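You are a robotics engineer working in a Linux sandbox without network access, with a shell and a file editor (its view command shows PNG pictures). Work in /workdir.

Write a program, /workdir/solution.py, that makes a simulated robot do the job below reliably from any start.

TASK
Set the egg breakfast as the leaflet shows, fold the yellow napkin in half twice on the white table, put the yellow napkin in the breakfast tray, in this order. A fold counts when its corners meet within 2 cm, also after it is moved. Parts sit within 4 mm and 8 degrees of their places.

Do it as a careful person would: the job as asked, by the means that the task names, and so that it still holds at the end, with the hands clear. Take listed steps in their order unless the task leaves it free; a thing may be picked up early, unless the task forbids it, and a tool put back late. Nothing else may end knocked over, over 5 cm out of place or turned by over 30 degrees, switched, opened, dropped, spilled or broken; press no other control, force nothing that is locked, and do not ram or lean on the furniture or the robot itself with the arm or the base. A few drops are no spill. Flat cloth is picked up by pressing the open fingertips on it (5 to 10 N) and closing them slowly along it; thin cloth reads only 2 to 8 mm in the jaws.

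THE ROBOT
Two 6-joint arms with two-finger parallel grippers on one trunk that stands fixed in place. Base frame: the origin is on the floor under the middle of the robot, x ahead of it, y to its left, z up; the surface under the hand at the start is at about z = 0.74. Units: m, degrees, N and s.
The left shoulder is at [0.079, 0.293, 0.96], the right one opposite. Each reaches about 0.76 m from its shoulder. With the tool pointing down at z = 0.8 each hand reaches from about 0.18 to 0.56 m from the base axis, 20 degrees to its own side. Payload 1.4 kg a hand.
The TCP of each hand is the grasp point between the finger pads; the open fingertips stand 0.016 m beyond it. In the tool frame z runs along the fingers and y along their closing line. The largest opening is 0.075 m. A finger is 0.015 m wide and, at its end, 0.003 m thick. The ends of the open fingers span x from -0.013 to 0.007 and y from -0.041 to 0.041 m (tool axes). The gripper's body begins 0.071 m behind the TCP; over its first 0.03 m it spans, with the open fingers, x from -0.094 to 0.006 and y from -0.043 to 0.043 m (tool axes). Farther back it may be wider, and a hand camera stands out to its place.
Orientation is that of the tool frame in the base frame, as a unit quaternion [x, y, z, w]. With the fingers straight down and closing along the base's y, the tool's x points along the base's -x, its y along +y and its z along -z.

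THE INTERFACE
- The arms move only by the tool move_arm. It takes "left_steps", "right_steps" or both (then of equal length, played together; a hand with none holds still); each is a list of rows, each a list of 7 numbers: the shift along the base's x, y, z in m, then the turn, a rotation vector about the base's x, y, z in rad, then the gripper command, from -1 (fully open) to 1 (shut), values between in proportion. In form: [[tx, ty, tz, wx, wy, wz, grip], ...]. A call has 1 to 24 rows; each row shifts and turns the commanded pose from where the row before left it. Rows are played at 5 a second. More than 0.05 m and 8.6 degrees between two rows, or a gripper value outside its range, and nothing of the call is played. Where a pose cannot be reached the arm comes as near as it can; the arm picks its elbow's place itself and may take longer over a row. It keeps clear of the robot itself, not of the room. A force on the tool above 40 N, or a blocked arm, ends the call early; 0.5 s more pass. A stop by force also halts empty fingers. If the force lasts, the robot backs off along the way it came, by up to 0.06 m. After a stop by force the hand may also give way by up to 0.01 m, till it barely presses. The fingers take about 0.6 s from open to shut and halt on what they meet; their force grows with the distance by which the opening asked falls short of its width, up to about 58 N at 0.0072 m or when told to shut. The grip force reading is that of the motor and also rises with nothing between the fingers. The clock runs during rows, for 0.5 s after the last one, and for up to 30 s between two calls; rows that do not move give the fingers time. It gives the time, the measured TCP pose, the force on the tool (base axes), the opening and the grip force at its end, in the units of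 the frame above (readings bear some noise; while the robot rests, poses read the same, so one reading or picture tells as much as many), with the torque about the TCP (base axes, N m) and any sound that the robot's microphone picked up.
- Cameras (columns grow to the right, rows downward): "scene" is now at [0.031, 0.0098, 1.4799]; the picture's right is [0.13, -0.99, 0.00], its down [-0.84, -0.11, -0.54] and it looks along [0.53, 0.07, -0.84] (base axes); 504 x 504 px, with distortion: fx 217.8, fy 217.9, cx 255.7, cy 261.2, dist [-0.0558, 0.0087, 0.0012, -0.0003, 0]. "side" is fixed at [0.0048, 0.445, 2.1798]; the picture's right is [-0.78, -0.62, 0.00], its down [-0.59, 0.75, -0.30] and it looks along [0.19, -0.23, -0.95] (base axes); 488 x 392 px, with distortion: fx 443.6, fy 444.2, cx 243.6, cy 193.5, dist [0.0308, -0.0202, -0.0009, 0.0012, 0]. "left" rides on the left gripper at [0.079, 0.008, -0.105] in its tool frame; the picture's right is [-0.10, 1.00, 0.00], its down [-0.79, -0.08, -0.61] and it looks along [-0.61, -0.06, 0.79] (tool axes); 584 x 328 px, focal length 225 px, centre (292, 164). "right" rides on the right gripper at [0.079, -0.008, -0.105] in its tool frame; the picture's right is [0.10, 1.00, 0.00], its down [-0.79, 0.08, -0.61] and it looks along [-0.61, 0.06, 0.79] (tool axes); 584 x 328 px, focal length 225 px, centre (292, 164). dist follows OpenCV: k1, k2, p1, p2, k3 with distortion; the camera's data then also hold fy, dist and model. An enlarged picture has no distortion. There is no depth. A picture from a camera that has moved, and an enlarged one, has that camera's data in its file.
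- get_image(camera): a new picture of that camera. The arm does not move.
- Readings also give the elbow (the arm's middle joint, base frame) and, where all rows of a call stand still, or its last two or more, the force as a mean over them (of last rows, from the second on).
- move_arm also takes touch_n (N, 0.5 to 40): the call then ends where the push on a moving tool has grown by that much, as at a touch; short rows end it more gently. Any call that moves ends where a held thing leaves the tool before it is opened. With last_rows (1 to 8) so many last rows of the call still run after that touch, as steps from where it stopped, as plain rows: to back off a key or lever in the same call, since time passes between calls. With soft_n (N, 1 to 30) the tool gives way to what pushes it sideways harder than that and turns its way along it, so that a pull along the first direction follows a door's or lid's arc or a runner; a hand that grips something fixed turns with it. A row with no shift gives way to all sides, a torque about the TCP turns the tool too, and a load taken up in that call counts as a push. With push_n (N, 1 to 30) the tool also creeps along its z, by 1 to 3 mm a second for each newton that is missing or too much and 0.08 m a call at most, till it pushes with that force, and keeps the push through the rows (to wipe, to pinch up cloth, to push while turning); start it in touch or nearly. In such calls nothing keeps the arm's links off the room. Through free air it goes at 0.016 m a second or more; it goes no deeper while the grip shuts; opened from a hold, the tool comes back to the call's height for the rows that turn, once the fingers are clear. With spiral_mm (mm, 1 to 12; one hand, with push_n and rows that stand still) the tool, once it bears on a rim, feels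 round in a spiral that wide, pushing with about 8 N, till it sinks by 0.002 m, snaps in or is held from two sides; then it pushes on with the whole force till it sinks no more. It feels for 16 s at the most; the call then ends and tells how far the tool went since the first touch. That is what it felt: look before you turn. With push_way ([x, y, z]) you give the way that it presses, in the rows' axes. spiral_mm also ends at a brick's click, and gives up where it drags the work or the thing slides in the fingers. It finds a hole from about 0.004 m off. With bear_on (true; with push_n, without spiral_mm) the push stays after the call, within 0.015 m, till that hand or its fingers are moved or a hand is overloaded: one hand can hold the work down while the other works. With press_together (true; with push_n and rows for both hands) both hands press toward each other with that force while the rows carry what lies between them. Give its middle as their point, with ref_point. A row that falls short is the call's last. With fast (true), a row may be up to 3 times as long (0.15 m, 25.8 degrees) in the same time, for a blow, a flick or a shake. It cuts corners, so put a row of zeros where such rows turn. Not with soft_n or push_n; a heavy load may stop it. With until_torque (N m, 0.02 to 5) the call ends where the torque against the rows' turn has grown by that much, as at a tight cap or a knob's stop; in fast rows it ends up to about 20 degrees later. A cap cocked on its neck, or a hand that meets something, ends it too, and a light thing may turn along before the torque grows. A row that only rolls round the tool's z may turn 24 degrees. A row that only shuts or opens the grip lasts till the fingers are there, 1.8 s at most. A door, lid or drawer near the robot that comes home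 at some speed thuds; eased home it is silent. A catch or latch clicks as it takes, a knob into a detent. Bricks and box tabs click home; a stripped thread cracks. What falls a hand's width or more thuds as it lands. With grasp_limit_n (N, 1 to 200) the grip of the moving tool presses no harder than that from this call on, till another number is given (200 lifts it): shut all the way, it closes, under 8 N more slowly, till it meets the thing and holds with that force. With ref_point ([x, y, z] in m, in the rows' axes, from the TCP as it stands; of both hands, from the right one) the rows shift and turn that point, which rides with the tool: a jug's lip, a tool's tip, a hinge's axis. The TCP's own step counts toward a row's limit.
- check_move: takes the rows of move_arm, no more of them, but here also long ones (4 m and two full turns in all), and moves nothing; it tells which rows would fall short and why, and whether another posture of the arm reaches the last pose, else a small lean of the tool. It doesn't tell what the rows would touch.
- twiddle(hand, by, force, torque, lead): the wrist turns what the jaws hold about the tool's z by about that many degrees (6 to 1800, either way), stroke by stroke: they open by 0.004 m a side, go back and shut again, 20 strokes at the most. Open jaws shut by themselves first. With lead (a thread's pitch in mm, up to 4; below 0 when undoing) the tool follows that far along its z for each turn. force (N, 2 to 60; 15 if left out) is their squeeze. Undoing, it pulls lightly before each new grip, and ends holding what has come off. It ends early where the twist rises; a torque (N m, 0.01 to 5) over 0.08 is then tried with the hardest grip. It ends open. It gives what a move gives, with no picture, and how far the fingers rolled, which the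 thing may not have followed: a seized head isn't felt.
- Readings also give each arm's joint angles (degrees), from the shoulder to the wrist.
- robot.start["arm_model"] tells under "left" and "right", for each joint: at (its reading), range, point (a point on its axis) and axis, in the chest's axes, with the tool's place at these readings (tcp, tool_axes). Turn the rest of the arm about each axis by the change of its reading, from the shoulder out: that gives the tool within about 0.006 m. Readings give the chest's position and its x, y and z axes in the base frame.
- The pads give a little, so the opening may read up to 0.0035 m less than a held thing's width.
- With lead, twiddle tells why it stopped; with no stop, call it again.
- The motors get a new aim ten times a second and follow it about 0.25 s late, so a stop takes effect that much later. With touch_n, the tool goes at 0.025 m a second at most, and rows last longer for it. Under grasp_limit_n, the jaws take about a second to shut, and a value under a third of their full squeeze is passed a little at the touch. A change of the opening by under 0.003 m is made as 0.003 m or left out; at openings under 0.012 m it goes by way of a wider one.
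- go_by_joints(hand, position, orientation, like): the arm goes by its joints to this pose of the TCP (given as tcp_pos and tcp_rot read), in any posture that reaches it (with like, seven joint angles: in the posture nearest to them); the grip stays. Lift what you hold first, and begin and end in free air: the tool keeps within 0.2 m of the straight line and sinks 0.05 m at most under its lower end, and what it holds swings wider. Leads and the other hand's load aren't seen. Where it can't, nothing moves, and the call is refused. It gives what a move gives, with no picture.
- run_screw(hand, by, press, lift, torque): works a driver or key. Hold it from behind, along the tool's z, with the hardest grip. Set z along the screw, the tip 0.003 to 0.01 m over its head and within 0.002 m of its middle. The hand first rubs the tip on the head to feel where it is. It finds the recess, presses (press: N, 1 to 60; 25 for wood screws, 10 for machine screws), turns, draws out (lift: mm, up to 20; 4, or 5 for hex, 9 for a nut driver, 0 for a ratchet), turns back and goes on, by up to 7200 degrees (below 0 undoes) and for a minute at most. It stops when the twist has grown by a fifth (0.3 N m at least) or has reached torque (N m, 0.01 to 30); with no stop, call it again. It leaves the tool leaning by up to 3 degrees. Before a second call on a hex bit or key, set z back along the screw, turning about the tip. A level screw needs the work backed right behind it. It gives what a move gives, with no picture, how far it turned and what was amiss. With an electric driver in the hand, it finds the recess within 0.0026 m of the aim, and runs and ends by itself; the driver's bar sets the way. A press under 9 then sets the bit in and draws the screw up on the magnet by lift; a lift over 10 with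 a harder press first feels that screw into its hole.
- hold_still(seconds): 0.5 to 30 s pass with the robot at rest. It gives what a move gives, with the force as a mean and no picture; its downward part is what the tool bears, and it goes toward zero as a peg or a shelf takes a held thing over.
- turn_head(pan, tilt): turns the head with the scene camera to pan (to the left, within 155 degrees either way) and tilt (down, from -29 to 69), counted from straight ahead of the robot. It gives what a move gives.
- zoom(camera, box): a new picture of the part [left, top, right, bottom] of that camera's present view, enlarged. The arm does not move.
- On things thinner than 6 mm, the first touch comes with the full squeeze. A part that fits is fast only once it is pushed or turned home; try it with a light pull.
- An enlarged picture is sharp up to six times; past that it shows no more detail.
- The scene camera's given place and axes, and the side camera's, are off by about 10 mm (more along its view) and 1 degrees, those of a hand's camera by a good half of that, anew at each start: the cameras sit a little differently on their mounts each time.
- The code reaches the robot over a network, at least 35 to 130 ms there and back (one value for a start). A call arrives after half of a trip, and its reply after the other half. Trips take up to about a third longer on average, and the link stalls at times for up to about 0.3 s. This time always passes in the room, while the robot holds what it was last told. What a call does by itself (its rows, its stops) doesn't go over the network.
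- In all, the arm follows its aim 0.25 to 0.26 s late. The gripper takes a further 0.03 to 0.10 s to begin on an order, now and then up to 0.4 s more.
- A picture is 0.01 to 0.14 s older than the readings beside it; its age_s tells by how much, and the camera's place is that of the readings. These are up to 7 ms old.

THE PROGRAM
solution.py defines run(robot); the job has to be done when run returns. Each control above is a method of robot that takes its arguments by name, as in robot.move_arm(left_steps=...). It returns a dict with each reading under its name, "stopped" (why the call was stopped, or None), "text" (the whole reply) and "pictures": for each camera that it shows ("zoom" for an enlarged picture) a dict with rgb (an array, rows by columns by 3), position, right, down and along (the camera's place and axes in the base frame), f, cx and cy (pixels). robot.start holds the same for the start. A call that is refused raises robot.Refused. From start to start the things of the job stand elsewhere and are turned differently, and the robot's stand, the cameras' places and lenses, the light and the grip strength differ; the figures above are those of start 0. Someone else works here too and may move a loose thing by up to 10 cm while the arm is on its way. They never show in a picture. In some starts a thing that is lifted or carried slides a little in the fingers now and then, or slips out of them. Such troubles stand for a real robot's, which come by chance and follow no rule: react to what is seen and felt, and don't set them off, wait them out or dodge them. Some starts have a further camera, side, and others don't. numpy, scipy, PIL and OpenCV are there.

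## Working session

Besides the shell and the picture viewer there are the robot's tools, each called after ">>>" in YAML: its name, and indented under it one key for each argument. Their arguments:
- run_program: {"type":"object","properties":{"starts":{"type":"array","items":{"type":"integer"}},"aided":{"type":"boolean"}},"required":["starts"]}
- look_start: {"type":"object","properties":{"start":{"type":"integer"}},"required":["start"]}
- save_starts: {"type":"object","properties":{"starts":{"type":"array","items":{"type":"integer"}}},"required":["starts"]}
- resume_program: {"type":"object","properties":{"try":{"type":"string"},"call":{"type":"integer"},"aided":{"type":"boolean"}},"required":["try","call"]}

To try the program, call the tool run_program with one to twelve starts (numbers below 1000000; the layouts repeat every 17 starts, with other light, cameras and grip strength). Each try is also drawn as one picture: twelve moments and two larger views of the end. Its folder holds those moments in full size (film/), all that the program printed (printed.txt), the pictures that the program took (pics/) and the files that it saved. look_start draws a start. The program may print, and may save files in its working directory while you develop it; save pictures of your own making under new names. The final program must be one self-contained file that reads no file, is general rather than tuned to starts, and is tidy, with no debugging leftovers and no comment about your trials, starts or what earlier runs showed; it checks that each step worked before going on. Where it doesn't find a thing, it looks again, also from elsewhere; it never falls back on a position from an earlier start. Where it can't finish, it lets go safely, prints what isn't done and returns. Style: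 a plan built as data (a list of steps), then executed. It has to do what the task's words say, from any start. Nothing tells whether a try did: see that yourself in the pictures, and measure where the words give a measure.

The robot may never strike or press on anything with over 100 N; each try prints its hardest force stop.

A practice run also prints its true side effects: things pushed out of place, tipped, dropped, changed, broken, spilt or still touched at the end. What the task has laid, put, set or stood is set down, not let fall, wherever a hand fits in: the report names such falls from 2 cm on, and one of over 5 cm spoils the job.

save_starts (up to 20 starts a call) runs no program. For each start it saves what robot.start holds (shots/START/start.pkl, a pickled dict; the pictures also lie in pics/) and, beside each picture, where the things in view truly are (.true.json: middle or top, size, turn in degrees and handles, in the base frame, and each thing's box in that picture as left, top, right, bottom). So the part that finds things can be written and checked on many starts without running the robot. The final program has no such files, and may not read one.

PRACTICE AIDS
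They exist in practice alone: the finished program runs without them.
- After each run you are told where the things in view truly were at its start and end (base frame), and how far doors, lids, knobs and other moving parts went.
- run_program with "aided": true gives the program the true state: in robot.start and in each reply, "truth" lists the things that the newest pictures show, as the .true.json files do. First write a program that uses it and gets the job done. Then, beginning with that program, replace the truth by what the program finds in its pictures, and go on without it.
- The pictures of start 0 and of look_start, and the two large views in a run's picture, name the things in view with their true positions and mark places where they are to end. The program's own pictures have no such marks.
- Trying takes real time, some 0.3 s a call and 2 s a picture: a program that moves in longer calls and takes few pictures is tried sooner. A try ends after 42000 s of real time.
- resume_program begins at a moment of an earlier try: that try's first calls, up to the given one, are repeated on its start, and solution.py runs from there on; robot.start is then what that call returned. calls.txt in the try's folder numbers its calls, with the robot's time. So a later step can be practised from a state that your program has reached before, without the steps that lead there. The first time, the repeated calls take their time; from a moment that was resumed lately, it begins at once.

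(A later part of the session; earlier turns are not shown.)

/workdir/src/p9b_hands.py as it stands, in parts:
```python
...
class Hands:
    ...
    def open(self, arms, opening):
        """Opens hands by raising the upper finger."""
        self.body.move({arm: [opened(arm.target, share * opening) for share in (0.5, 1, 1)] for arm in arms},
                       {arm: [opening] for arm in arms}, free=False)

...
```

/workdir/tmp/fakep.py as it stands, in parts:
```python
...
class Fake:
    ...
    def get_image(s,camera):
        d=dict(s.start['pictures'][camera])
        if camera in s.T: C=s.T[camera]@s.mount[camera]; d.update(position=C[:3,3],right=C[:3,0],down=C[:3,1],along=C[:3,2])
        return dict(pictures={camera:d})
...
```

```bash
cd /workdir; sed -n 215,330p runs/044_start379/calls.txt | cut -c1-170; ls runs/044_start379/pics | grep png | sed -n '95,135p' | tr '\n' ' '; cat src/off.py
```

```text
215 364.0 s move_arm
216 368.1 s move_arm
217 371.9 s move_arm
218 372.0 s zoom
219 372.4 s zoom
220 372.8 s zoom
221 374.7 s zoom
222 375.0 s zoom
223 389.7 s move_arm
224 391.1 s move_arm
225 391.2 s zoom
226 396.6 s move_arm
227 396.6 s zoom
228 398.1 s move_arm
229 398.2 s zoom
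230 399.4 s move_arm
231 399.5 s zoom
232 401.0 s move_arm
233 401.1 s zoom
234 402.5 s move_arm
235 406.5 s move_arm
236 406.6 s get_image
237 406.8 s zoom
238 408.5 s move_arm
239 408.6 s get_image
240 408.7 s zoom
241 410.4 s move_arm
242 410.5 s get_image
243 410.6 s zoom
244 412.3 s move_arm
245 412.4 s get_image
246 412.5 s zoom
247 416.3 s move_arm
248 417.7 s move_arm
249 417.8 s get_image
250 417.9 s zoom
251 419.8 s move_arm
252 419.9 s get_image
253 420.0 s zoom
254 421.5 s move_arm
255 421.6 s get_image
256 421.7 s zoom
257 425.6 s move_arm
258 426.9 s move_arm
259 429.4 s move_arm
260 429.4 s get_image
261 429.6 s zoom
262 431.3 s move_arm
263 434.8 s move_arm
264 438.0 s move_arm
265 438.1 s zoom
266 438.5 s zoom
267 438.9 s zoom
268 452.3 s move_arm
269 456.7 s move_arm
270 458.1 s move_arm
271 458.2 s zoom
272 463.6 s move_arm
273 463.7 s zoom
274 465.2 s move_arm
275 465.3 s zoom
276 466.7 s move_arm
277 466.8 s zoom
278 468.3 s move_arm
279 468.4 s zoom
280 474.4 s move_arm
281 478.1 s move_arm
282 478.2 s get_image
283 478.3 s zoom
284 481.2 s move_arm
285 482.6 s move_arm
286 485.0 s move_arm
287 489.3 s move_arm
288 493.1 s move_arm
289 493.3 s zoom
290 493.6 s zoom
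291 506.7 s move_arm
292 508.1 s move_arm
293 508.2 s zoom
294 512.5 s move_arm
295 515.9 s move_arm
296 518.9 s move_arm
297 520.4 s move_arm
298 520.4 s zoom
299 521.7 s move_arm
300 527.0 s move_arm
301 527.1 s zoom
302 527.4 s zoom
303 540.0 s move_arm
304 541.5 s move_arm
305 541.6 s zoom
306 543.0 s move_arm
307 548.5 s move_arm
308 548.6 s zoom
309 548.8 s zoom
310 560.5 s move_arm
311 561.9 s move_arm
312 562.0 s zoom
313 563.4 s move_arm
314 566.8 s move_arm
315 569.8 s move_arm
316 569.9 s zoom
317 570.2 s zoom
318 573.8 s zoom
319 573.9 s zoom
320 574.0 s zoom
321 581.9 s move_arm
322 585.4 s move_arm
323 586.8 s move_arm
324 586.9 s zoom
325 589.2 s move_arm
326 589.3 s zoom
327 591.3 s move_arm
328 591.4 s zoom
329 593.4 s move_arm
330 593.5 s zoom
230_zoom.png 234_zoom.png 238_zoom.png 243_zoom.png 245_zoom.png 248_zoom.png 252_zoom.png 253_zoom.png 254_zoom.png 255_zoom.png 256_zoom.png 260_zoom.png 262_zoom.png 264_zoom.png 266_zoom.png 268_zoom.png 271_right.png 272_zoom.png 274_right.png 275_zoom.png 278_right.png 279_zoom.png 281_right.png 282_zoom.png 285_right.png 286_zoom.png 288_right.png 289_zoom.png 291_right.png 292_zoom.png 296_right.png 297_zoom.png 302_zoom.png 303_zoom.png 304_zoom.png 309_zoom.png 311_zoom.png 313_zoom.png 315_zoom.png 317_zoom.png 320_right.png # offline helpers
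import glob, json, pickle, sys, time
exec(''.join(open(f).read() for f in sorted(glob.glob('/workdir/src/p[0-9]*.py'))))
np.set_printoptions(precision=2,suppress=True,linewidth=220,legacy='1.25')
def loadd(f):
    d=json.load(open(f.replace('.png','.json'))); d['rgb']=cv2.imread(f)[...,::-1].copy(); return d
def load(f): return Picture(loadd(f))
def draw(p,P,col=(255,0,255),k=1,im=None):
    im=cv2.resize(p.rgb,None,fx=k,fy=k,interpolation=cv2.INTER_CUBIC) if im is None else im
    P=P[p.depth(P)>0.01]
    for u in (p.project(P)+.5)*k-.5:
        if 0<=u[0]<im.shape[1]-2 and 0<=u[1]<im.shape[0]-2: x,y=int(u[0]+.5),int(u[1]+.5); im[y:y+2,x:x+2]=col
    return im
def overlay(p,shape,T,col=(255,0,255),k=1,im=None):
    return draw(p,apply(T,np.vstack([e for e,_ in shape.edges(apply(inv(T),p.eye),p.f)])[:,:3]),col,k,im)
def grid(ims,cols,f='tmp/m.png',scale=1):
    h=max(i.shape[0] for i in ims); w=max(i.shape[1] for i in ims); rows=-(-len(ims)//cols)
    M=np.zeros((rows*h,cols*w,3),np.uint8)
    for k,i in enumerate(ims): M[k//cols*h:k//cols*h+i.shape[0],k%cols*w:k%cols*w+i.shape[1]]=i
    cv2.imwrite(f,cv2.resize(M,None,fx=scale,fy=scale,interpolation=cv2.INTER_AREA)[...,::-1])
class Replay:
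    """Plays back a run's replies."""
    class Refused(Exception): pass
    class End(BaseException): pass
    def __init__(s,d,strict=False):
        s.d=d; s.log=pickle.load(open(d+'/log.pkl','rb')); s.k=0; s.strict=strict
        files=sorted(glob.glob(d+'/pics/*.png')); nums=sorted({int(f.split('/')[-1].split('_')[0]) for f in files})
        ks=[k for k,l in enumerate(s.log) if l[2].get('pictures')]
        s.num=dict(zip(ks,nums)) if len(ks)==len(nums) else dict(zip(ks[::-1],nums[::-1])); s.start=s.reply(0)
    def reply(s,k):
        r=dict(s.log[k][2]); r['pictures']={c:dict(v,rgb=cv2.imread(f'{s.d}/pics/{s.num[k]:03d}_{c}.png')[...,::-1].copy()) for c,v in r.get('pictures',{}).items()}
        return r
    def __getattr__(s,name):
        def call(**k):
            s.k+=1
            if s.k>=len(s.log) or s.log[s.k][0]!=name: raise Replay.End(f'replay ends at {s.k}: {name}')
            return s.reply(s.k)
        return call
def mkpic(o):
    c=o['cam']; p=Picture(dict(rgb=o['rgb'],position=c[:3,3],right=c[:3,0],down=c[:3,1],along=c[:3,2],f=o['f'],cx=o['c'][0]+.5,cy=o['c'][1]+.5)); p.blocked=o['blocked']; return p
def dots(p,shape,T,k,col=(0,255,255),im=None):
    im=cv2.resize(p.rgb,None,fx=k,fy=k,interpolation=cv2.INTER_CUBIC) if im is None else im
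    P=apply(T,np.vstack([e for e,_ in shape.edges(apply(inv(T),p.eye),p.f)])[:,:3]); u=p.project(P); u=u[p.shows(u)&(p.depth(P)>.01)]
    for x,y in ((u+.5)*k-.5+.5).astype(int): im[y,x]=col
    return im
def measure(p,T,edges,det,width=1.5):
    """measured offsets along normals, for shape fitting"""
    P=apply(T,edges[:,:3]); u=p.project(P); seen=p.shows(u)&(p.depth(P)>.02)
    E=Edges(p,T,edges,det,int(2.5*width+2))
    if not E.count: return None
    off=np.zeros(E.count)
    for _ in range(4):
        w=E.strength*np.exp(-.5*((E.offsets-off[:,None])/width)**2); tot=w.sum(1); off=w@E.offsets/(tot+1e-12)
    return seen,E.pixels+off[:,None]*E.normal,E.normal,E.share*tot/(tot+1)/(1+(off/width)**2)
def shapefit(views,model,th,sd,widths=(3,2,1.5,1.2,1.2),psd=(.02,.05)):
    """views: list of [pictures, T]; model(th,eye,ref)->list of (edges,detector) with a fixed count for given ref"""
    th=np.array(th,float); th0=th.copy(); sd=np.array(sd,float); n=len(th)
    for width in widths:
        N=np.diag(1/sd**2); g=(th0-th)/sd**2; keep=[]; ss=sw=0
        for v in views:
            pics,T=v[:2]; Js=[];rs=[];ws=[]; piv=T[:3,3]
            for p in pics:
                eye=apply(inv(T),p.eye); base=model(th,eye,th); pert=[model(th+1e-2*e,eye,th) for e in np.eye(n)]
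                for k,(ed,det) in enumerate(base):
                    if len(ed)==0: continue
                    m=measure(p,T,ed,det,width)
                    if m is None: continue
                    seen,u,nn,w=m; f=lambda P:((p.project(P[seen])-u)*nn).sum(1); P=apply(T,ed[:,:3]); r=f(P)
                    J=[(f(apply(nudge(1e-5*e,piv),P))-r)/1e-5 for e in np.eye(6)]+[(f(apply(T,q[k][0][:,:3]))-r)/1e-2 for q in pert]
                    Js.append(np.array(J).T); rs.append(r); ws.append(w)
            if not Js: continue
            J=np.vstack(Js); r=np.concatenate(rs); w=np.concatenate(ws)/.5**2; ss+=(w*r*r).sum(); sw+=w.sum()
            A=J.T@(J*w[:,None]); b=-J.T@(w*r); A[:6,:6]+=np.linalg.inv(v[2] if len(v)>2 else spread(*psd))
            Ai=np.linalg.inv(A[:6,:6]); N+=A[6:,6:]-A[6:,:6]@Ai@A[:6,6:]; g+=b[6:]-A[6:,:6]@Ai@b[:6]; keep.append((v,Ai,A[:6,6:],b[:6]))
        d=np.linalg.solve(N,g); th+=d
        for v,Ai,B,b in keep: v[1]=nudge(Ai@(b-B@d),v[1][:3,3])@v[1]
    print('rms px',round(np.sqrt(ss/sw),3),'\n th',th,'\n sd',np.sqrt(np.diag(np.linalg.inv(N))))
    return th
```

```bash
cd /workdir; ls runs | tail -60 | tr '\n' ' '; echo; for d in runs/044_* runs/042_*; do echo $d $(wc -l < $d/calls.txt) $(grep -c "grasp_limit_n" $d/calls.txt) $(grep -c "grasp_limit_n.\{1,4\}25" $d/calls.txt); done; ls src | tr '\n' ' '
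```

```text
040_start316 040_start317 040_start318 040_start319 040_start320 040_start321 040_start322 040_start324 040_start326 040_start328 040_start329 040_start331 041_start332 041_start333 041_start334 041_start335 041_start336 041_start337 041_start338 041_start339 041_start340 041_start341 041_start342 041_start343 042_start344 042_start345 042_start346 042_start347 042_start348 042_start349 042_start350 042_start351 042_start352 042_start353 042_start354 042_start355 043_start356 043_start357 043_start358 043_start359 043_start360 043_start361 043_start362 043_start363 043_start364 043_start365 043_start366 043_start367 044_start368 044_start369 044_start370 044_start371 044_start372 044_start373 044_start374 044_start375 044_start376 044_start377 044_start378 044_start379 
runs/044_start368 376 0 0
runs/044_start369 340 0 0
runs/044_start370 358 0 0
runs/044_start371 399 0 0
runs/044_start372 339 0 0
runs/044_start373 348 0 0
runs/044_start374 365 0 0
runs/044_start375 394 0 0
runs/044_start376 394 0 0
runs/044_start377 376 0 0
runs/044_start378 364 0 0
runs/044_start379 664 0 0
runs/042_start344 398 0 0
runs/042_start345 372 0 0
runs/042_start346 444 0 0
runs/042_start347 393 0 0
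runs/042_start348 412 0 0
runs/042_start349 331 0 0
runs/042_start350 395 0 0
runs/042_start351 409 0 0
runs/042_start352 344 0 0
runs/042_start353 374 0 0
runs/042_start354 369 0 0
runs/042_start355 379 0 0
dev.py e1.py e10.py e11.py e12.py e13.py e14.py e15.py e16.py e17.py e18.py e19.py e2.py e20.py e21.py e22.py e23.py e24.py e25.py e26.py e27.py e28.py e29.py e3.py e30.py e31.py e32.py e4.py e5.py e6.py e7.py e8.py e9.py exp_base.py kin.py off.py p1_math.py p2_vision.py p3_shapes.py p4_robot.py p5_belief.py p6_find.py p7_cell.py p8_parts.py p9a_napkin_sight.py p9b_hands.py p9c_folder.py p9d_job.py vis0.py x_cloth.py x_cone.py x_f2.py x_f3.py x_face.py x_flap.py x_fold.py x_parts.py x_spy.py x_tidy.py x_two.py 
```

```bash
cd /workdir; cat runs/044_start379/pics/238_zoom.json; echo; ls runs/044_start379/pics | grep png | tr '\n' ' ' | cut -c1-2200; echo; grep -nE "zoom|get_image" runs/044_start379/calls.txt | awk '{print NR":"$1,$2,$4}' | sed -n '85,130p' | tr '\n' ';'; cat src/x_spy.py; cat src/x_parts.py; cat build.sh; cat tmp/um.py
```

```text
{"position": [0.5665, -0.0722, 0.9434], "right": [0.9981, 0.0023, -0.0619], "down": [0.0314, -0.8812, 0.4717], "along": [-0.0534, -0.4726, -0.8796], "f": 430.5, "cx": 287.2, "cy": 260.7, "age_s": 0.027}
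000_left.png 000_right.png 000_scene.png 000_side.png 004_zoom.png 005_zoom.png 008_right.png 010_right.png 013_right.png 019_left.png 021_left.png 024_left.png 027_zoom.png 028_zoom.png 029_zoom.png 033_zoom.png 035_zoom.png 038_zoom.png 043_right.png 044_zoom.png 046_right.png 047_zoom.png 050_right.png 051_zoom.png 056_right.png 057_zoom.png 062_zoom.png 064_zoom.png 067_zoom.png 072_right.png 073_zoom.png 075_right.png 076_zoom.png 078_right.png 079_zoom.png 084_right.png 085_zoom.png 090_zoom.png 092_zoom.png 095_zoom.png 102_zoom.png 103_zoom.png 107_zoom.png 109_zoom.png 111_zoom.png 115_right.png 116_zoom.png 118_right.png 119_zoom.png 122_right.png 123_zoom.png 126_right.png 127_zoom.png 129_right.png 130_zoom.png 135_right.png 136_zoom.png 140_zoom.png 142_zoom.png 145_zoom.png 148_right.png 149_zoom.png 151_right.png 153_zoom.png 157_right.png 158_zoom.png 163_zoom.png 165_zoom.png 167_zoom.png 172_right.png 173_zoom.png 175_right.png 176_zoom.png 180_right.png 181_zoom.png 185_zoom.png 188_zoom.png 191_zoom.png 193_zoom.png 196_right.png 197_zoom.png 199_right.png 200_zoom.png 205_right.png 206_zoom.png 208_zoom.png 213_zoom.png 215_zoom.png 217_zoom.png 220_right.png 221_zoom.png 223_right.png 224_zoom.png 229_right.png 230_zoom.png 234_zoom.png 238_zoom.png 243_zoom.png 245_zoom.png 248_zoom.png 252_zoom.png 253_zoom.png 254_zoom.png 255_zoom.png 256_zoom.png 260_zoom.png 262_zoom.png 264_zoom.png 266_zoom.png 268_zoom.png 271_right.png 272_zoom.png 274_right.png 275_zoom.png 278_right.png 279_zoom.png 281_right.png 282_zoom.png 285_right.png 286_zoom.png 288_right.png 289_zoom.png 291_right.png 292_zoom.png 296_right.png 297_zoom.png 302_zoom.png 303_zoom.png 304_zoom.png 309_zoom.png 311_zoom.png 313_zoom.png 315_zoom.png 317_zoom.png 320_right.png 321_zoom.png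 328_zoom.png 329_zoom.png 333_zoom.png 338_zoom.png 341_zoom.png 342_zoom.png 346_zoom.png 349_zoom.png 350_zoom.png 353_zoom.png 358_zoom.png 359_zoom.png 360_zoom.png 361_zoom.png 362_zoom.png 366_zoom.png 368_zoom.png 370_zoom.png 372_zoom.png 374_zoom.png 383_zoom.png 384_zoom.png 385_zoom.png 386_zoom.png 387_zoom.png 391_zoom.png 393_zoom.png 394_zoom.png 395_zoom.png 398_zoom.png 40

85:186:186 311.6 zoom;86:189:189 318.0 get_image;87:190:190 318.1 zoom;88:192:192 319.9 get_image;89:193:193 320.0 zoom;90:197:197 327.5 get_image;91:198:198 327.6 zoom;92:202:202 337.4 zoom;93:205:205 344.2 zoom;94:210:210 357.3 zoom;95:212:212 359.8 zoom;96:214:214 362.0 zoom;97:218:218 372.0 zoom;98:219:219 372.4 zoom;99:220:220 372.8 zoom;100:221:221 374.7 zoom;101:222:222 375.0 zoom;102:225:225 391.2 zoom;103:227:227 396.6 zoom;104:229:229 398.2 zoom;105:231:231 399.5 zoom;106:233:233 401.1 zoom;107:236:236 406.6 get_image;108:237:237 406.8 zoom;109:239:239 408.6 get_image;110:240:240 408.7 zoom;111:242:242 410.5 get_image;112:243:243 410.6 zoom;113:245:245 412.4 get_image;114:246:246 412.5 zoom;115:249:249 417.8 get_image;116:250:250 417.9 zoom;117:252:252 419.9 get_image;118:253:253 420.0 zoom;119:255:255 421.6 get_image;120:256:256 421.7 zoom;121:260:260 429.4 get_image;122:261:261 429.6 zoom;123:265:265 438.1 zoom;124:266:266 438.5 zoom;125:267:267 438.9 zoom;126:271:271 458.2 zoom;127:273:273 463.7 zoom;128:275:275 465.3 zoom;129:277:277 466.8 zoom;130:279:279 468.4 zoom;import sys, itertools
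VIEWS=[(0,10,0,.42),(35,10,-15,.38),(-30,25,10,.34)]
def corners(robot): return np.array(robot.truth['yellow napkin'][0]['own_corners'])
def I(v): return np.round(np.asarray(v)*1000).astype(int).tolist()
def offs(K):
    if max(norm(K[0]-K[i]) for i in (1,2,3))<.15: return f'{I(K[1:]-K[0])} max {max(I([norm(a-b) for a,b in itertools.combinations(K,2)]))}'
    return ' '.join(f'{i}-{j}:{I(K[i]-K[j])}' for i,j in ((3,0),(2,1)) if norm(K[i]-K[j])<.12)
def virtual(c):
    for (x,r),sh in zip(TRAY.RINGS,(CUP,SALT,PEPPER,CUP)):
        T=c.belief.tray@pose([x,TRAY.RING_Y,TRAY.FLOOR]); c.things.append(Thing(sh,T))
        if sh is CUP: c.things.append(Thing(BROWN_EGG,shifted(T,.019*Z)))
def watch(robot,c,F,hands=True):
    L,R=arms=c.body.arms; H=F.hands; robot.cloth=[]; look=c.belief.look; count={}
    if getattr(robot.__dict__.get('data'),'append',None) is None: robot.data=[]
    def keep(*k):
        p=look(*k)
        robot.data.append(dict(call=len(robot.log)-1,camera=p.pose,arms=[a.pose for a in arms],gaps=[a.gap for a in arms],K=corners(robot),x=c.belief.x.copy(),left=c.left)); return p
    c.belief.look=keep
    def state(): return ' '.join(f'{a.side[0].upper()}{I(fingertips(a.pose)-TABLE*Z)}g{mm(a.gap)}' for a in arms if abs(a.pose[1,3])<.62 and a.pose[0,3]>.24)
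    def shots(label,eyes=()):
        y=c.belief.tray[1,3]; c.belief.look(None,box(.2,.7,y+.08,y+.6) if 'tray' not in label or label[-1] in '01' else box(.25,.7,y-.2,y+.25)); K=corners(robot)
        robot.say('   ',label,I(K-TABLE*Z),offs(K),state())
        for a in eyes: c.belief.look(a)
    def caller(depth=2):
        f=sys._getframe(depth)
        while f.f_code.co_name in ('draw','h','drag','haul','<lambda>'): f=f.f_back
        n=f.f_code.co_name.replace('_',' '); count[n]=count.get(n,-1)+1; return f'{n} {count[n]}'
    def after(obj,name,fn):
        f=getattr(obj,name)
        def h(*a,**k):
            who=caller()  if name in ('glide','stroke') else None
            try: r=f(*a,**k)
            except Trouble as e: robot.say('TROUBLE',name,e); raise
            fn(who,r,*a,**k); return r
        setattr(obj,name,h)
    post=H.posture; whys=[]
    def posture(arm,point,wish,*a,**k):
        T=post(arm,point,wish,*a,**k); J=H.crowding(arm,T,**{n:v for n,v in k.items() if n in ('opening','others','room')})
        whys.append(f"{arm.side[0]}{(rotvec(wish.T@T[:3,:3])/DEG).round().astype(int).tolist()}".replace(' ','')+(f'J{J:.0f}' if J>1.5 else '')); return T
    H.posture=posture
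    def flush():
        odd=[w for w in whys if 'J' in w]; del whys[:]; return ' '.join(odd)
    def glided(who,r,keys,*a,**k):
        odd=flush()
        if odd: robot.say('      keys',odd)
        shots(who,list(keys[0]) if hands and k.get('rest') else ())
    after(H,'glide',glided)
    def stroked(who,r,arm,keys,*a): robot.say('stroke',I(fingertips(keys[0])[:2]),I((fingertips(keys[-1])-fingertips(keys[0]))[:2]),'did',I(r[:2]),flush()); shots(who)
    after(H,'stroke',stroked)
    feel=c.belief.feel
    def felt(arm,spot,n,o,q=None):
        at=lambda:fingertips(arm.true(arm.q if q is None else q,arm.errors)); p=at(); feel(arm,spot,n,o,q); robot.say('felt' if q is None else 'rehearsed',n,mm(at()-p))
    c.belief.feel=felt
    def near(P): K=corners(robot); return I((P-K[np.linalg.norm(K-P,axis=1).argmin()])[:2])
    after(F,'survey',lambda who,r,*a:robot.say('survey',I(np.linalg.norm(sides(r[1]),axis=1)),round(heading(sides(r[1])[1])/DEG),[near(P) for P in r[1]],'   seen',I(corners(robot)-TABLE*Z),offs(corners(robot))))
    after(F,'corner',lambda who,r,arm,n,*a:robot.say('sight '+arm.side if arm else 'corner','HIDDEN' if r is n else '','moved',I((r-n)[:2]),'err',near(r)))
    after(F,'jutting',lambda who,r,n,*a:robot.say('jutting',I(r[0]),'over',I(r[1]-c.left),'moved',I((r-n)[:2]),'true',I(corners(robot)-[0,c.left,TABLE])))
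    after(F,'grip',lambda who,r,P,*a:(robot.say('grip',r,'hold',I(P-fingertips(L.pose)),flush()),shots('gripped',[L])))
    after(F,'straddle',lambda who,r,*a:(robot.say('straddle',I(r),I((corners(robot)[3]-fingertips(R.pose))@R.pose[:3,:3]),flush()),shots('both',[R])))
    after(F,'find_edges',lambda who,r:robot.say('edges',I(c.near-robot.truth['white table'][0]['top'][0]+.35),I(c.left-robot.truth['white table'][0]['top'][1]-.708),flush()))
    for n in ('present','take','bring','free','turn_packet'): after(F,n,lambda *a:None)
    see=Drape.see0=getattr(Drape,'see0',Drape.see_inset)
    def see_inset(s,arm): see(s,arm); robot.say('insets',I(list(s.insets.values())),'tail',I(s.tails[L]),'skew',round(s.skew))
    Drape.see_inset=see_inset
    hem=Drape.hem0=getattr(Drape,'hem0',Drape.see_hem)
    def see_hem(s): hem(s); robot.say('hem err',*map(near,s.corners.values()))
    Drape.see_hem=see_hem
    mv=c.body.move
    def move(paths,*a,**k):
        r=mv(paths,*a,**k)
        for arm,p in paths.items():
            e=arm.pose[:3,3]-p[-1][:3,3]
            if norm(e)>12*MM and 'pushes' not in k and sys._getframe(1).f_code.co_name not in ('travel','stroke'): robot.say('  off',sys._getframe(1).f_code.co_name,arm.side,I(e))
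        return r
    c.body.move=move; return shots
def start_cloth(robot):
    c=Cell(robot); F=Folder(c); L,R=c.body.arms; c.park(L,R); c.find_tray(); shots=watch(robot,c,F)
    for a in (R,L): robot.say('calib',c.calibrate(a))
    return c,F,shots
def cloth(robot,c,F,shots):
    F.free(); virtual(c); F.find_edges(); F.fold_once(); c.park(*c.body.arms); shots('FOLD 1'); F.fold_again(); c.park(*c.body.arms); shots('FOLD 2'); F.put_in_tray()
    try: F.check_tray()
    finally: shots('IN tray'); robot.say('bed',I(apply(inv(c.belief.tray),corners(robot))-TRAY.BED))
def job(egg=14): return breakfast()
def nearest_truth(robot,part):
    return min(robot.truth[part.name],key=lambda t:norm(np.array(t['centre'])-part.middle))
def tilt_of(T): return np.arccos(np.clip(T[2,2],-1,1))/DEG
def versus(robot,c,part):
    """estimate and truth in the tray frame"""
    if part.pose is None: return 'none'
    t=nearest_truth(robot,part); tr=apply(inv(true_pose(robot.truth['breakfast tray'][0])),t['centre']); es=apply(inv(c.belief.tray),part.middle)
    return f"err{mm(es-tr).tolist()} tilt {tilt_of(part.pose):.0f}/{t['tilt']}"
def in_seat(robot,part):
    goal=apply(true_pose(robot.truth['breakfast tray'][0])@part.seat.pose,part.shape.middle); t=min(robot.truth[part.name],key=lambda t:norm(np.array(t['centre'])-goal))
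    return mm((np.array(t['centre'])-goal)@true_pose(robot.truth['breakfast tray'][0])[:3,:3]).tolist(),t['tilt'],round(wrap((t['yaw']-robot.truth['breakfast tray'][0]['yaw'])*DEG)/DEG)
def spy(robot,c,S):
    robot.data=[]; look=c.belief.look; R=c.body.right; S.fits=[]; S.label=''
    def keep(*k):
        p=look(*k); robot.data.append(dict(call=len(robot.log)-1,label=S.label,camera=p.pose,tool=R.pose,gap=R.gap,tray=c.belief.tray,parts=[(q.name,q.pose,q.placed) for q in S.parts],truth=dict(robot.truth),hand=bool(k) and k[0] is not None,load0=R.load and R.load.pose,anchor=S.anchor,
          arms={a.side:(a.pose,a.gap) for a in c.body.arms},side=k[0].side if k and k[0] is not None else 'scene')); return p
    c.belief.look=keep; g=globals(); lk=g['likelier']
    def lk1(f,a,b):
        def f1(x): r=f(x); S.fits.append(r); return r
        S.fits=[]; r=lk(f1,a,b); S.fits=S.fits[-2:] if len(S.fits)<=2 else [S.fits[0],S.fits[-1]]; return r
    seek0=g['seek']
    def seek1(*a,**k):
        f=seek0(*a,**k)
        if S.label.startswith(('inspect','check')): S.fits.append(f)
        return f
    g['seek']=seek1; g['likelier']=lk1; see=c.belief.see_tray
    def see1(*a,**k): S.trayfit=see(*a,**k); return S.trayfit
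    c.belief.see_tray=see1
    def wrap_(name):
        f=getattr(S,name)
        def h(part,*a,**k):
            S.fits=[]; S.trayfit=None; S.label=name+' '+part.name; n=len(robot.data)
            try: return f(part,*a,**k)
            finally:
                if len(robot.data)>n: robot.data[-1].update(result=part.pose,load=R.load and R.load.pose,part=part.name,fit=S.fits[-1].pose if S.fits else None,traypose=S.trayfit and S.trayfit.pose,after=c.belief.tray)
                more=''
                if name=='sight' and part.pose is not None and R.load:
                    sh,tu=part.shape.miss(part.pose,c.belief.tray@part.seat.pose); more=f'off{mm(-sh@c.belief.tray[:3,:3]).tolist()} {norm(tu)/DEG:.0f}d held{mm(apply(R.load.pose,part.shape.waist)).tolist()} true{in_seat(robot,part)[0]}'
                if name=='follow' and part.pose is not None: more=f'tool{mm(apply(inv(R.pose),apply(part.pose,part.shape.waist))).tolist()}'
                robot.say(' ',name,[round(x.support,2) for x in S.fits],'T%.2f'%S.trayfit.support if S.trayfit else '',versus(robot,c,part),more)
        setattr(S,name,h)
    for n in ('inspect','follow','sight','check'): wrap_(n)
    def note(name):
        f=getattr(S,name)
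        def h(part,*a,**k):
            if name=='attempt':
                if time.time()-robot.t0>getattr(robot.__dict__.get('cap'),'real',1e9): raise KeyboardInterrupt
                robot.say('==',part.name)
            try: r=f(part,*a,**k)
            except Trouble as e:
                if name in ('attempt',): robot.say('TROUBLE',e,in_seat(robot,part))
                raise
            if name=='pick': robot.say('picked gap',mm(R.gap),'tilt',round(tilt_of(R.pose@pose(rotation=rot(np.pi*X)))),'q',(R.q/DEG).round().astype(int).tolist(),'place q',(R.joints(r[0])/DEG).round().astype(int).tolist(),'' if r[1] else 'VIA')
            elif name=='attempt': robot.say('RESULT',part.name,part.sits,*in_seat(robot,part),'tray',robot.truth['breakfast tray'][0]['centre'][:2])
            return r
        setattr(S,name,h)
    for n in ('pick','attempt'): note(n)
    ins=S.insert; jd=S.judge
    def insert(part,aim,bias):
        h=ins(part,aim,bias); robot.say('  insert',mm(bias),'high',mm(h),*in_seat(robot,part)); return h
    def judge(part,pics):
        v=jd(part,pics); robot.say('  judge',part.name[:6],round(v,2),(motion(inv(c.belief.tray@part.seat.pose)@part.pose,part.shape.middle)*[1e3,1e3,1e3,57,57,57]).round(1).tolist(),*in_seat(robot,part)); return v
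    S.insert=insert; S.judge=judge
    survey0=S.survey
    def survey():
        S.label='survey'; survey0()
        robot.say('survey',len(S.views),[None if p.pose is None else 'S' if p.sits else (int(1e3*norm(np.array(nearest_truth(robot,p)['centre'])-p.middle)),int(tilt_of(p.pose))) for p in S.parts])
    S.survey=survey
def true_part(t,shape): return held_at(np.array(t['centre']),rot(t['yaw']*DEG*Z)@rot(t['tilt']*DEG*Y),shape.middle)
#!/bin/bash
cd /workdir
if [ -z "$1" ]; then cat src/p[0-9]*.py > solution.py; else cat src/p[0-9]*.py src/dev.py "$@" > solution.py; fi
python3 - <<'P'
import ast,collections
t=ast.parse(open('solution.py').read()); n=collections.Counter()
for s in t.body:
    if isinstance(s,(ast.FunctionDef,ast.ClassDef)): n[s.name]+=1
    elif isinstance(s,ast.Assign):
        for x in s.targets:
            for y in ast.walk(x):
                if isinstance(y,ast.Name) and isinstance(y.ctx,ast.Store): n[y.id]+=1
print('duplicates:',[k for k,v in n.items() if v>1])
P
wc -l solution.py
# um.py cols scale run:start:picprefix ...   (montage of raw pictures)
import sys,glob,cv2,numpy as np
cols,scale=int(sys.argv[1]),float(sys.argv[2]); ims=[]
for a in sys.argv[3:]:
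    r,s,c=a.split(':'); f=sorted(glob.glob(f'runs/{r}_start{s}/pics/*.png'))
    f=f[int(c)] if c.startswith('-') else [x for x in f if x.split('/')[-1].startswith(c)][0]
    im=cv2.imread(f); k=min(328/im.shape[0],584/im.shape[1]); im=cv2.resize(im,None,fx=k,fy=k,interpolation=cv2.INTER_AREA)
    o=np.zeros((328,584,3),np.uint8); o[:im.shape[0],:im.shape[1]]=im[:328,:584]; cv2.putText(o,s+':'+f.split('/')[-1][:-4],(3,14),0,.5,(255,0,255),1); ims.append(o)
while len(ims)%cols: ims.append(ims[0]*0)
M=np.vstack([np.hstack(ims[i:i+cols]) for i in range(0,len(ims),cols)]); cv2.imwrite('tmp/m.png',cv2.resize(M,None,fx=scale,fy=scale,interpolation=cv2.INTER_AREA))
```

```bash
cd /workdir; cat > tmp/map.py <<'P'
import sys,glob
d=sys.argv[1]
calls=[l.split() for l in open(d+'/calls.txt') if l.split() and l.split()[-1] in('zoom','get_image')]
pics=sorted(f.split('/')[-1] for f in glob.glob(d+'/pics/*.png') if not f.split('/')[-1].startswith('000'))
print(len(calls),len(pics))
lo,hi=int(sys.argv[2]),int(sys.argv[3])
print(' '.join(f'{p[:-4]}={c[0]}@{c[1]}' for c,p in zip(calls,pics) if lo<=int(p[:3])<=hi))
P
python3 tmp/map.py runs/044_start379 190 330; python3 tmp/um.py 4 0.8 044:379:208 044:379:213 044:379:215 044:379:217 044:379:220 044:379:221 044:379:223 044:379:224 044:379:229 044:379:230 044:379:234 044:379:238 044:379:243 044:379:245 044:379:248 044:379:252
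```

```text
274 274
191_zoom=162@275.1 193_zoom=164@276.6 196_right=167@284.3 197_zoom=168@284.4 199_right=170@286.1 200_zoom=171@286.2 205_right=175@292.7 206_zoom=176@292.8 208_zoom=178@298.2 213_zoom=182@307.7 215_zoom=184@310.1 217_zoom=186@311.6 220_right=189@318.0 221_zoom=190@318.1 223_right=192@319.9 224_zoom=193@320.0 229_right=197@327.5 230_zoom=198@327.6 234_zoom=202@337.4 238_zoom=205@344.2 243_zoom=210@357.3 245_zoom=212@359.8 248_zoom=214@362.0 252_zoom=218@372.0 253_zoom=219@372.4 254_zoom=220@372.8 255_zoom=221@374.7 256_zoom=222@375.0 260_zoom=225@391.2 262_zoom=227@396.6 264_zoom=229@398.2 266_zoom=231@399.5 268_zoom=233@401.1 271_right=236@406.6 272_zoom=237@406.8 274_right=239@408.6 275_zoom=240@408.7 278_right=242@410.5 279_zoom=243@410.6 281_right=245@412.4 282_zoom=246@412.5 285_right=249@417.8 286_zoom=250@417.9 288_right=252@419.9 289_zoom=253@420.0 291_right=255@421.6 292_zoom=256@421.7 296_right=260@429.4 297_zoom=261@429.6 302_zoom=265@438.1 303_zoom=266@438.5 304_zoom=267@438.9 309_zoom=271@458.2 311_zoom=273@463.7 313_zoom=275@465.3 315_zoom=277@466.8 317_zoom=279@468.4 320_right=282@478.2 321_zoom=283@478.3 328_zoom=289@493.3 329_zoom=290@493.6
```

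View /workdir/tmp/m.png

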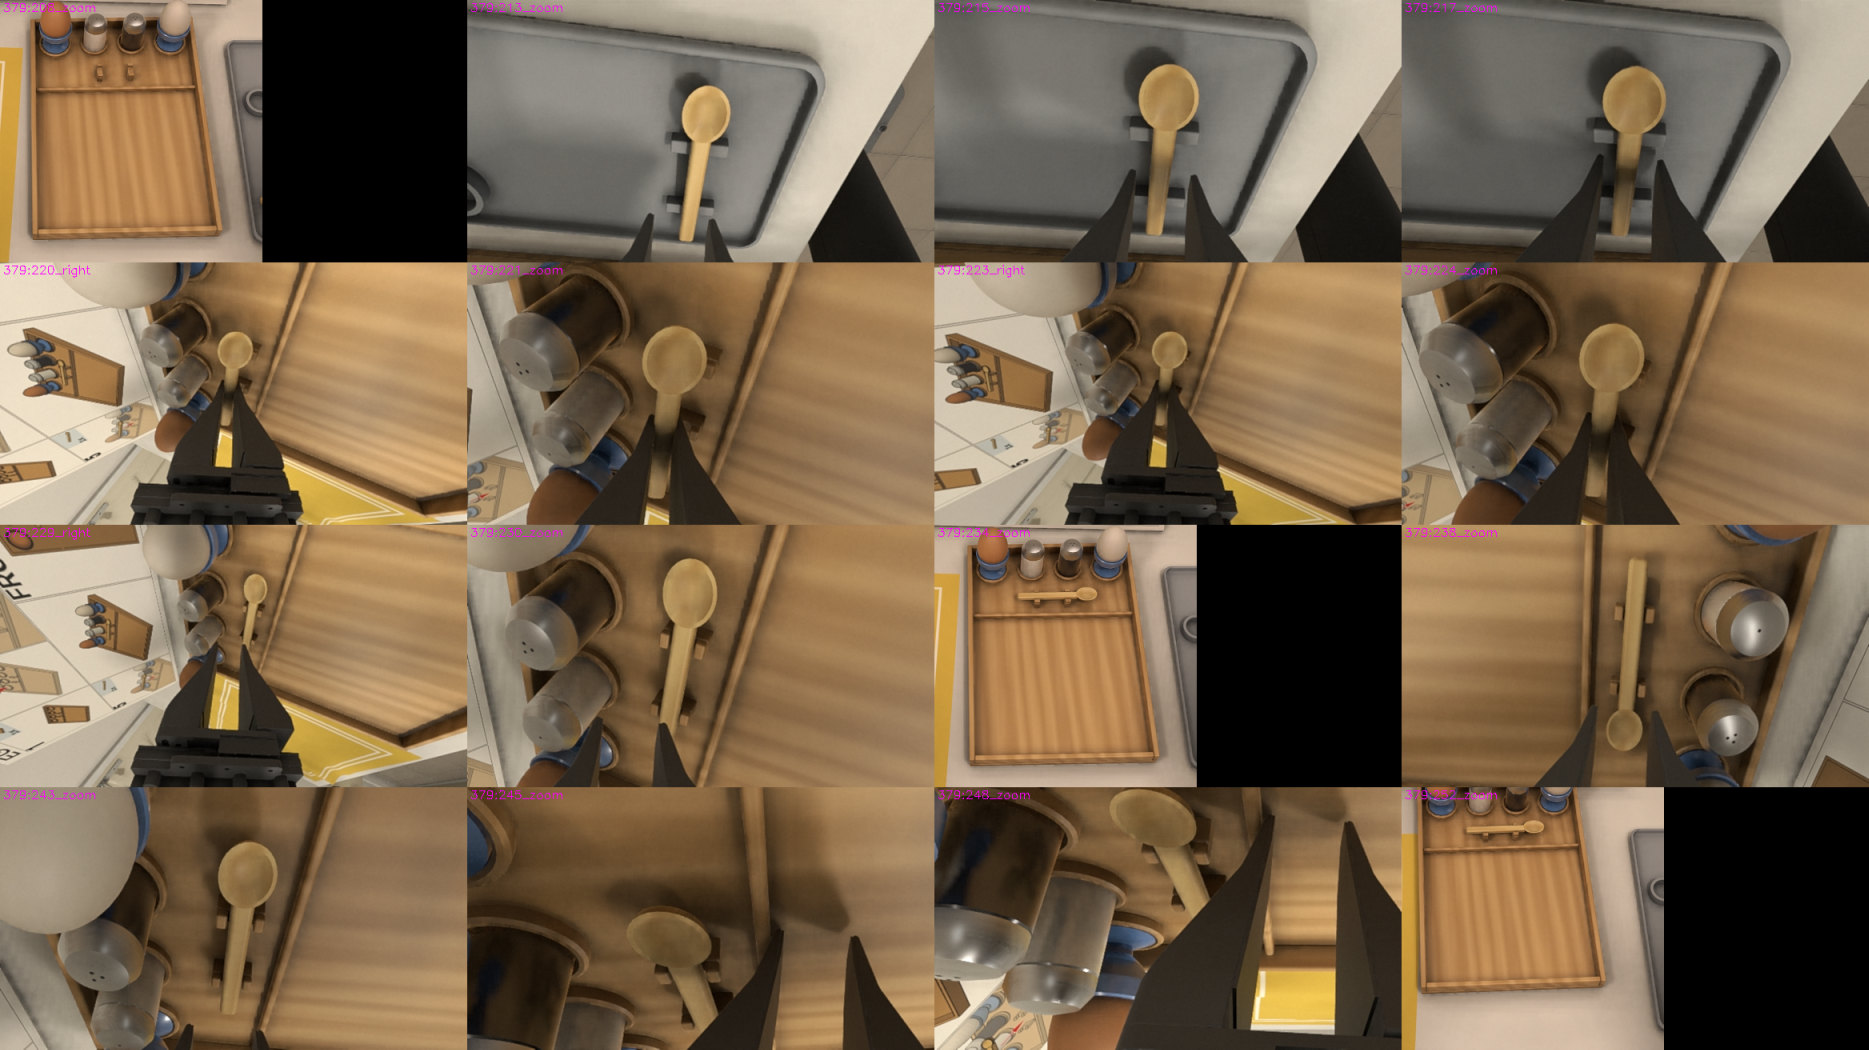

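```bash
cd /workdir; cmp solution.py tmp/final_044.py && cat > solution.py <<'P'
def run(robot):
    r = robot.get_image(camera='scene')
    for t in r.get('truth', []):
        print(t)
P
```

```text
(no output)
```

>>> resume_program:
  try: "044_start379"
  call: 202
  aided: true

```text
start 379: the program ran to its end; ended at 338 s after 1 calls; force stops 0; side effects: none; picture: runs/045_start379/film.png
truly, at the start (base frame, m): breakfast tray middle [0.479, -0.115, 0.751], turned -90.0 degrees; egg cup middle [0.425, -0.315, 0.765], turned -91.0 degrees; brown boiled egg middle [0.51, -0.504, 0.768], turned 26.0 degrees; egg cup middle [0.423, -0.383, 0.765], turned -91.0 degrees; white boiled egg middle [0.5, -0.317, 0.776], turned -91.0 degrees; salt shaker middle [0.575, -0.319, 0.772], turned -91.0 degrees; pepper shaker middle [0.573, -0.387, 0.772], turned -91.0 degrees; wooden egg spoon middle [0.344, -0.348, 0.756], turned -91.0 degrees; yellow napkin middle [0.443, 0.202, 0.742], its own corners [[0.612, 0.016, 0.74], [0.632, 0.369, 0.74], [0.273, 0.386, 0.74], [0.252, 0.038, 0.74]], 100% lying open; white table top [0.596, -0.29, 0.74], turned 90.0 degrees; breakfast tray top [0.421, -0.115, 0.746], turned -90.0 degrees; egg cup tray middle [0.449, -0.35, 0.748], turned -91.0 degrees
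truly, at the end (base frame, m): breakfast tray middle [0.475, -0.115, 0.751], turned -90.0 degrees; egg cup middle [0.609, -0.032, 0.767], turned -67.0 degrees; brown boiled egg middle [0.61, -0.032, 0.801], turned 77.0 degrees; egg cup middle [0.609, -0.2, 0.767], turned -67.0 degrees; white boiled egg middle [0.609, -0.2, 0.801], turned -74.0 degrees; salt shaker middle [0.609, -0.089, 0.774], turned -64.0 degrees; pepper shaker middle [0.609, -0.143, 0.774], turned -30.0 degrees; wooden egg spoon middle [0.554, -0.122, 0.759], turned -90.0 degrees; yellow napkin middle [0.443, 0.202, 0.742], its own corners [[0.612, 0.016, 0.74], [0.632, 0.369, 0.74], [0.273, 0.386, 0.74], [0.252, 0.038, 0.74]], 100% lying open; white table top [0.596, -0.29, 0.74], turned 90.0 degrees; breakfast tray top [0.418, -0.115, 0.746], turned -90.0 degrees
{'name': 'breakfast tray', 'centre': [0.475, -0.115, 0.751], 'size': [0.24, 0.344, 0.022], 'yaw': -90.0, 'tilt': 0, 'foot_top_z': [0.74, 0.762]}
{'name': 'egg cup', 'centre': [0.609, -0.032, 0.767], 'size': [0.047, 0.047, 0.042], 'yaw': -67.0, 'tilt': 0, 'foot_top_z': [0.746, 0.788]}
{'name': 'brown boiled egg', 'centre': [0.61, -0.032, 0.801], 'size': [0.042, 0.042, 0.057], 'yaw': 77.0, 'tilt': 2, 'foot_top_z': [0.772, 0.83]}
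{'name': 'egg cup', 'centre': [0.609, -0.2, 0.767], 'size': [0.047, 0.047, 0.042], 'yaw': -67.0, 'tilt': 0, 'foot_top_z': [0.746, 0.788]}
{'name': 'white boiled egg', 'centre': [0.609, -0.2, 0.801], 'size': [0.042, 0.042, 0.057], 'yaw': -74.0, 'tilt': 1, 'foot_top_z': [0.772, 0.83]}
{'name': 'salt shaker', 'centre': [0.609, -0.089, 0.774], 'size': [0.032, 0.032, 0.056], 'yaw': -64.0, 'tilt': 0, 'foot_top_z': [0.746, 0.802]}
{'name': 'pepper shaker', 'centre': [0.609, -0.143, 0.774], 'size': [0.032, 0.032, 0.056], 'yaw': -30.0, 'tilt': 0, 'foot_top_z': [0.746, 0.802]}
{'name': 'wooden egg spoon', 'centre': [0.554, -0.122, 0.759], 'size': [0.113, 0.023, 0.007], 'yaw': -90.0, 'tilt': 0, 'foot_top_z': [0.756, 0.763]}
{'name': 'yellow napkin', 'centre': [0.443, 0.202, 0.742], 'corners': [[0.252, 0.038, 0.74], [0.612, 0.016, 0.74], [0.632, 0.369, 0.74], [0.273, 0.386, 0.74]], 'top_z': 0.758, 'own_corners': [[0.612, 0.016, 0.74], [0.632, 0.369, 0.74], [0.273, 0.386, 0.74], [0.252, 0.038, 0.74]], 'lies_open': 1.0}
{'name': 'white table', 'top': [0.596, -0.29, 0.74], 'size': [1.4, 0.68], 'yaw': 90.0}
{'name': 'breakfast tray', 'top': [0.418, -0.115, 0.746], 'size': [0.224, 0.214], 'yaw': -90.0}
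```

```bash
cd /workdir; cat src/p4_robot.py | sed -n 95,286p
```

```text
    def true(self, q, errors):
        """Where the tool truly is at these motor angles, given the errors of the joints and the base."""
        return nudge(errors[9:], self.base) @ self.forward(q + self.slip(q, errors) - self.way * self.BACKLASH)

    @property
    def pose(self):
        return self.true(self.q, self.errors)

    @property
    def target(self):
        """The true pose that the tool was last sent to."""
        return self.true(self.goal, self.errors)

    def joints(self, T):
        """The motor angles that bring the tool truly to a pose."""
        q = self.inverse(inv(nudge(self.errors[9:], self.base)) @ T)
        return q - self.slip(q - self.errors[:6], self.errors) + self.way * self.BACKLASH

    def margin(self, T):
        """How far the joints stay from their limits at a pose; below zero it is out of reach."""
        q = self.joints(T)
        return float(np.minimum(q - self.LOW, self.HIGH - q).min())

    def slack(self, T):
        """How much farther out than a pose the arm could reach."""
        q = self.joints(T)
        fore, offset = norm(self.FORE), np.arctan2(self.FORE[2], self.FORE[0])
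        most, now = (np.sqrt(self.UPPER ** 2 + fore ** 2 + 2 * self.UPPER * fore * np.cos(elbow - offset))
                     for elbow in (self.LOW[2], q[2]))
        return most - now

    def line(self, T, speed=0.12, start=None):
        """Poses, one for each row, that ease along the straight line to T."""
        start = self.target if start is None else start
        step = motion(T @ inv(start), start[:3, 3])
        return [blend(start, T, s) for s in eased(max(norm(step[:3]), 0.25 * norm(step[3:])), speed)]

    def sweep(self, T, speed=0.18, rise=0.0, start=None):
        """Poses that ease to T by an even turn of all joints, with the shoulder raised on the way."""
        start = self.target if start is None else start
        a, b = self.inverse(start), self.inverse(T)
        length = max(norm(T[:3, 3] - start[:3, 3]), np.abs((b - a) * [0.45, 0.4, 0.35, 0.25, 0.25, 0.25]).max())
        return [self.forward(a + s * (b - a) - rise * (1 - (2 * s - 1) ** 4) * np.eye(6)[1])
                for s in eased(length + 0.6 * rise, speed)]

    def aim_at(self, T, push):
        """The pose to command: each joint is aimed past its goal by as much as it trails."""
        step = self.joints(T) - self.goal
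        self.way = np.where(np.abs(step) > 0.04 * DEG, np.sign(step), self.way)
        self.goal = np.where(np.abs(step) > 0.04 * DEG, self.joints(T), self.goal)
        return self.forward(self.goal + self.lag[:, 0] + self.way * self.lag[:, 1] + self.give(self.goal, push))

    def give(self, q, push):
        """How far the joints give way when the fingertips exert a push."""
        if not push.any():
            return np.zeros(6)
        tips = np.array([apply(self.forward(q + step), TIP) for step in 1e-5 * np.eye(7, 6)])
        return (tips[:6] - tips[6]) / 1e-5 @ push / self.STIFFNESS

    def learn(self, before):
        """Updates the joints' lags after a free move from the angles `before`."""
        trailing = self.inverse(self.aim) - self.q
        travel = norm(self.q - before)
        for j, way in enumerate(self.way):
            self.doubt[j] += np.diag([0.3, 0.15]) ** 2 * self.FRICTION[j] ** 2 * (0.05 + min(travel, 1))
            h = np.array([1, way])
            noise = 0.06 * DEG if way else self.FRICTION[j]
            gain = self.doubt[j] @ h / (h @ self.doubt[j] @ h + noise ** 2)
            self.lag[j] += gain * (trailing[j] - h @ self.lag[j])
            self.doubt[j] -= np.outer(gain, h @ self.doubt[j])
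        self.lag[:, 1] = np.clip(self.lag[:, 1], 0.3 * self.FRICTION, 2.5 * self.FRICTION)

    def lose_track(self):
        """Guesses the command after the robot has changed it by itself."""
        self.goal = self.q
        self.aim = self.forward(self.q + self.way * self.lag[:, 1])
        self.lag[:, 0] = 0
        self.doubt[:, 0, 0] += (2 * self.FRICTION) ** 2


def eased(length, speed):
    """The shares of a way that are done after each row, with a soft start and end."""
    n = max(1, int(np.ceil(5 * length / speed + min(2.0, length / (3 * MM)) - 1)))
    rates = np.minimum(np.minimum(np.arange(n) + 1, n - np.arange(n)), 2.5)
    return np.cumsum(rates) / rates.sum()


def beyond(rows, done):
    """The rows after so many, but at least the last one."""
    return rows[min(done, len(rows) - 1):]


def grip_command(opening):
    return float(np.clip(1 - 2 * opening / OPEN, -1, 1))


class Body:
    """Both arms and the cameras."""

    def __init__(self, robot):
        self.robot = robot
        self.left, self.right = self.arms = [Arm(side, robot.start) for side in ('left', 'right')]
        self.lenses = dict(robot.start['pictures'])

    def call(self, control, **arguments):
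        reply = getattr(self.robot, control)(**arguments)
        for arm in self.arms:
            arm.read(reply)
        return reply

    def play(self, aims, openings=None, **options):
        """Commands the aims, a list of poses for each arm, row by row.

        Returns the last reply, which tells as `left_over` how many aims were cut off by one that fell short.
        """
        rows, left_over, length = {arm: [] for arm in aims}, [], max(map(len, aims.values()))
        for k in range(length):
            steps = {}
            for arm, path in aims.items():
                aim = path[min(k, len(path) - 1)]
                steps[arm], arm.aim = motion(aim @ inv(arm.aim), arm.aim[:3, 3]), aim
                if openings and arm in openings:
                    arm.opening = openings[arm][min(k, len(openings[arm]) - 1)]
            parts = 1 + int(max(max(norm(s[:3]) / 0.049, norm(s[3:]) / (8.4 * DEG)) for s in steps.values()))
            for arm, step in steps.items():
                rows[arm] += [[*(step / parts).tolist(), grip_command(arm.opening)]] * parts
            left_over += [length - 1 - k] * parts
        size = int(np.ceil(len(left_over) / np.ceil(len(left_over) / 24)))
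        for k in range(0, len(left_over), size):
            reply = self.call('move_arm', **{arm.side + '_steps': r[k:k + size] for arm, r in rows.items()}, **options)
            short = re.search(r'out of reach[^\n]*?row (\d+)', reply['text'])
            if reply['stopped'] or short:
                break
        if reply['stopped'] or short:
            for arm in aims:
                arm.lose_track()
        if "robot's body" in reply['text']:
            raise Trouble('an arm came too near the robot itself')
        return dict(reply, left_over=left_over[k + int(short[1]) - 1] if short and not reply['stopped'] else 0)

    def move(self, paths, openings=None, rest=0, free=True, pushes=(0 * Z,), **options):
        """Takes the tools along true poses, with a push for each row if given.

        Only a move through free air teaches the joints' lags.
        """
        before = {arm: arm.q for arm in paths}
        for arm, path in paths.items():
            if arm.margin(path[-1]) < -1.5 * DEG:
                raise Trouble(f'the {arm.side} arm cannot reach there')
        aims = {arm: [arm.aim_at(T, pushes[min(k, len(pushes) - 1)]) for k, T in enumerate(path + path[-1:] * rest)]
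                for arm, path in paths.items()}
        reply = self.play(aims, openings, **options)
        if reply['stopped'] and free:
            raise Trouble('a move was stopped: ' + str(reply['stopped']))
        if reply['left_over']:
            done = max(map(len, aims.values())) - reply['left_over']
            paths, openings = ({arm: beyond(rows, done) for arm, rows in plan.items()} for plan in (paths, openings or {}))
            return self.move(paths, openings, min(rest, reply['left_over'] - 1), free, beyond(pushes, done), **options)
        for arm in paths:
            if free:
                arm.learn(before[arm])
        return reply

    def settle(self, targets, within=0.6 * MM, tries=4):
        """Corrects the tools until they rest at their targets."""
        for _ in range(tries):
            off = {arm: T for arm, T in targets.items() if norm(arm.pose[:3, 3] - T[:3, 3]) > within}
            if not off:
                break
            for arm in off:
                arm.goal = arm.q
            self.move({arm: [T] for arm, T in off.items()}, rest=1)

    def adjust(self, arm, T, speed=0.05, **options):
        """Takes a tool from where it has come to rest to a pose nearby."""
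        arm.goal = arm.q
        return self.move({arm: arm.line(T, speed)}, rest=1, **options)

    def grip(self, arm, opening, rows=1, **options):
        """Changes the opening evenly over so many rows."""
        openings = np.linspace(min(arm.opening, OPEN), opening, rows + 1)[1:]
        return self.play({arm: [arm.aim] * rows}, {arm: openings}, **options)

    def picture(self, camera, box=None):
        """The camera's whole picture, or an enlarged part of it."""
        if box is None:
            return Picture(self.robot.get_image(camera=camera)['pictures'][camera])
        return Picture(self.robot.zoom(camera=camera, box=[int(round(v)) for v in box])['pictures']['zoom'])

    def turn_head(self, pan, tilt):
        self.call('turn_head', pan=pan, tilt=tilt)
        self.lenses['scene'] = self.robot.get_image(camera='scene')['pictures']['scene']
```

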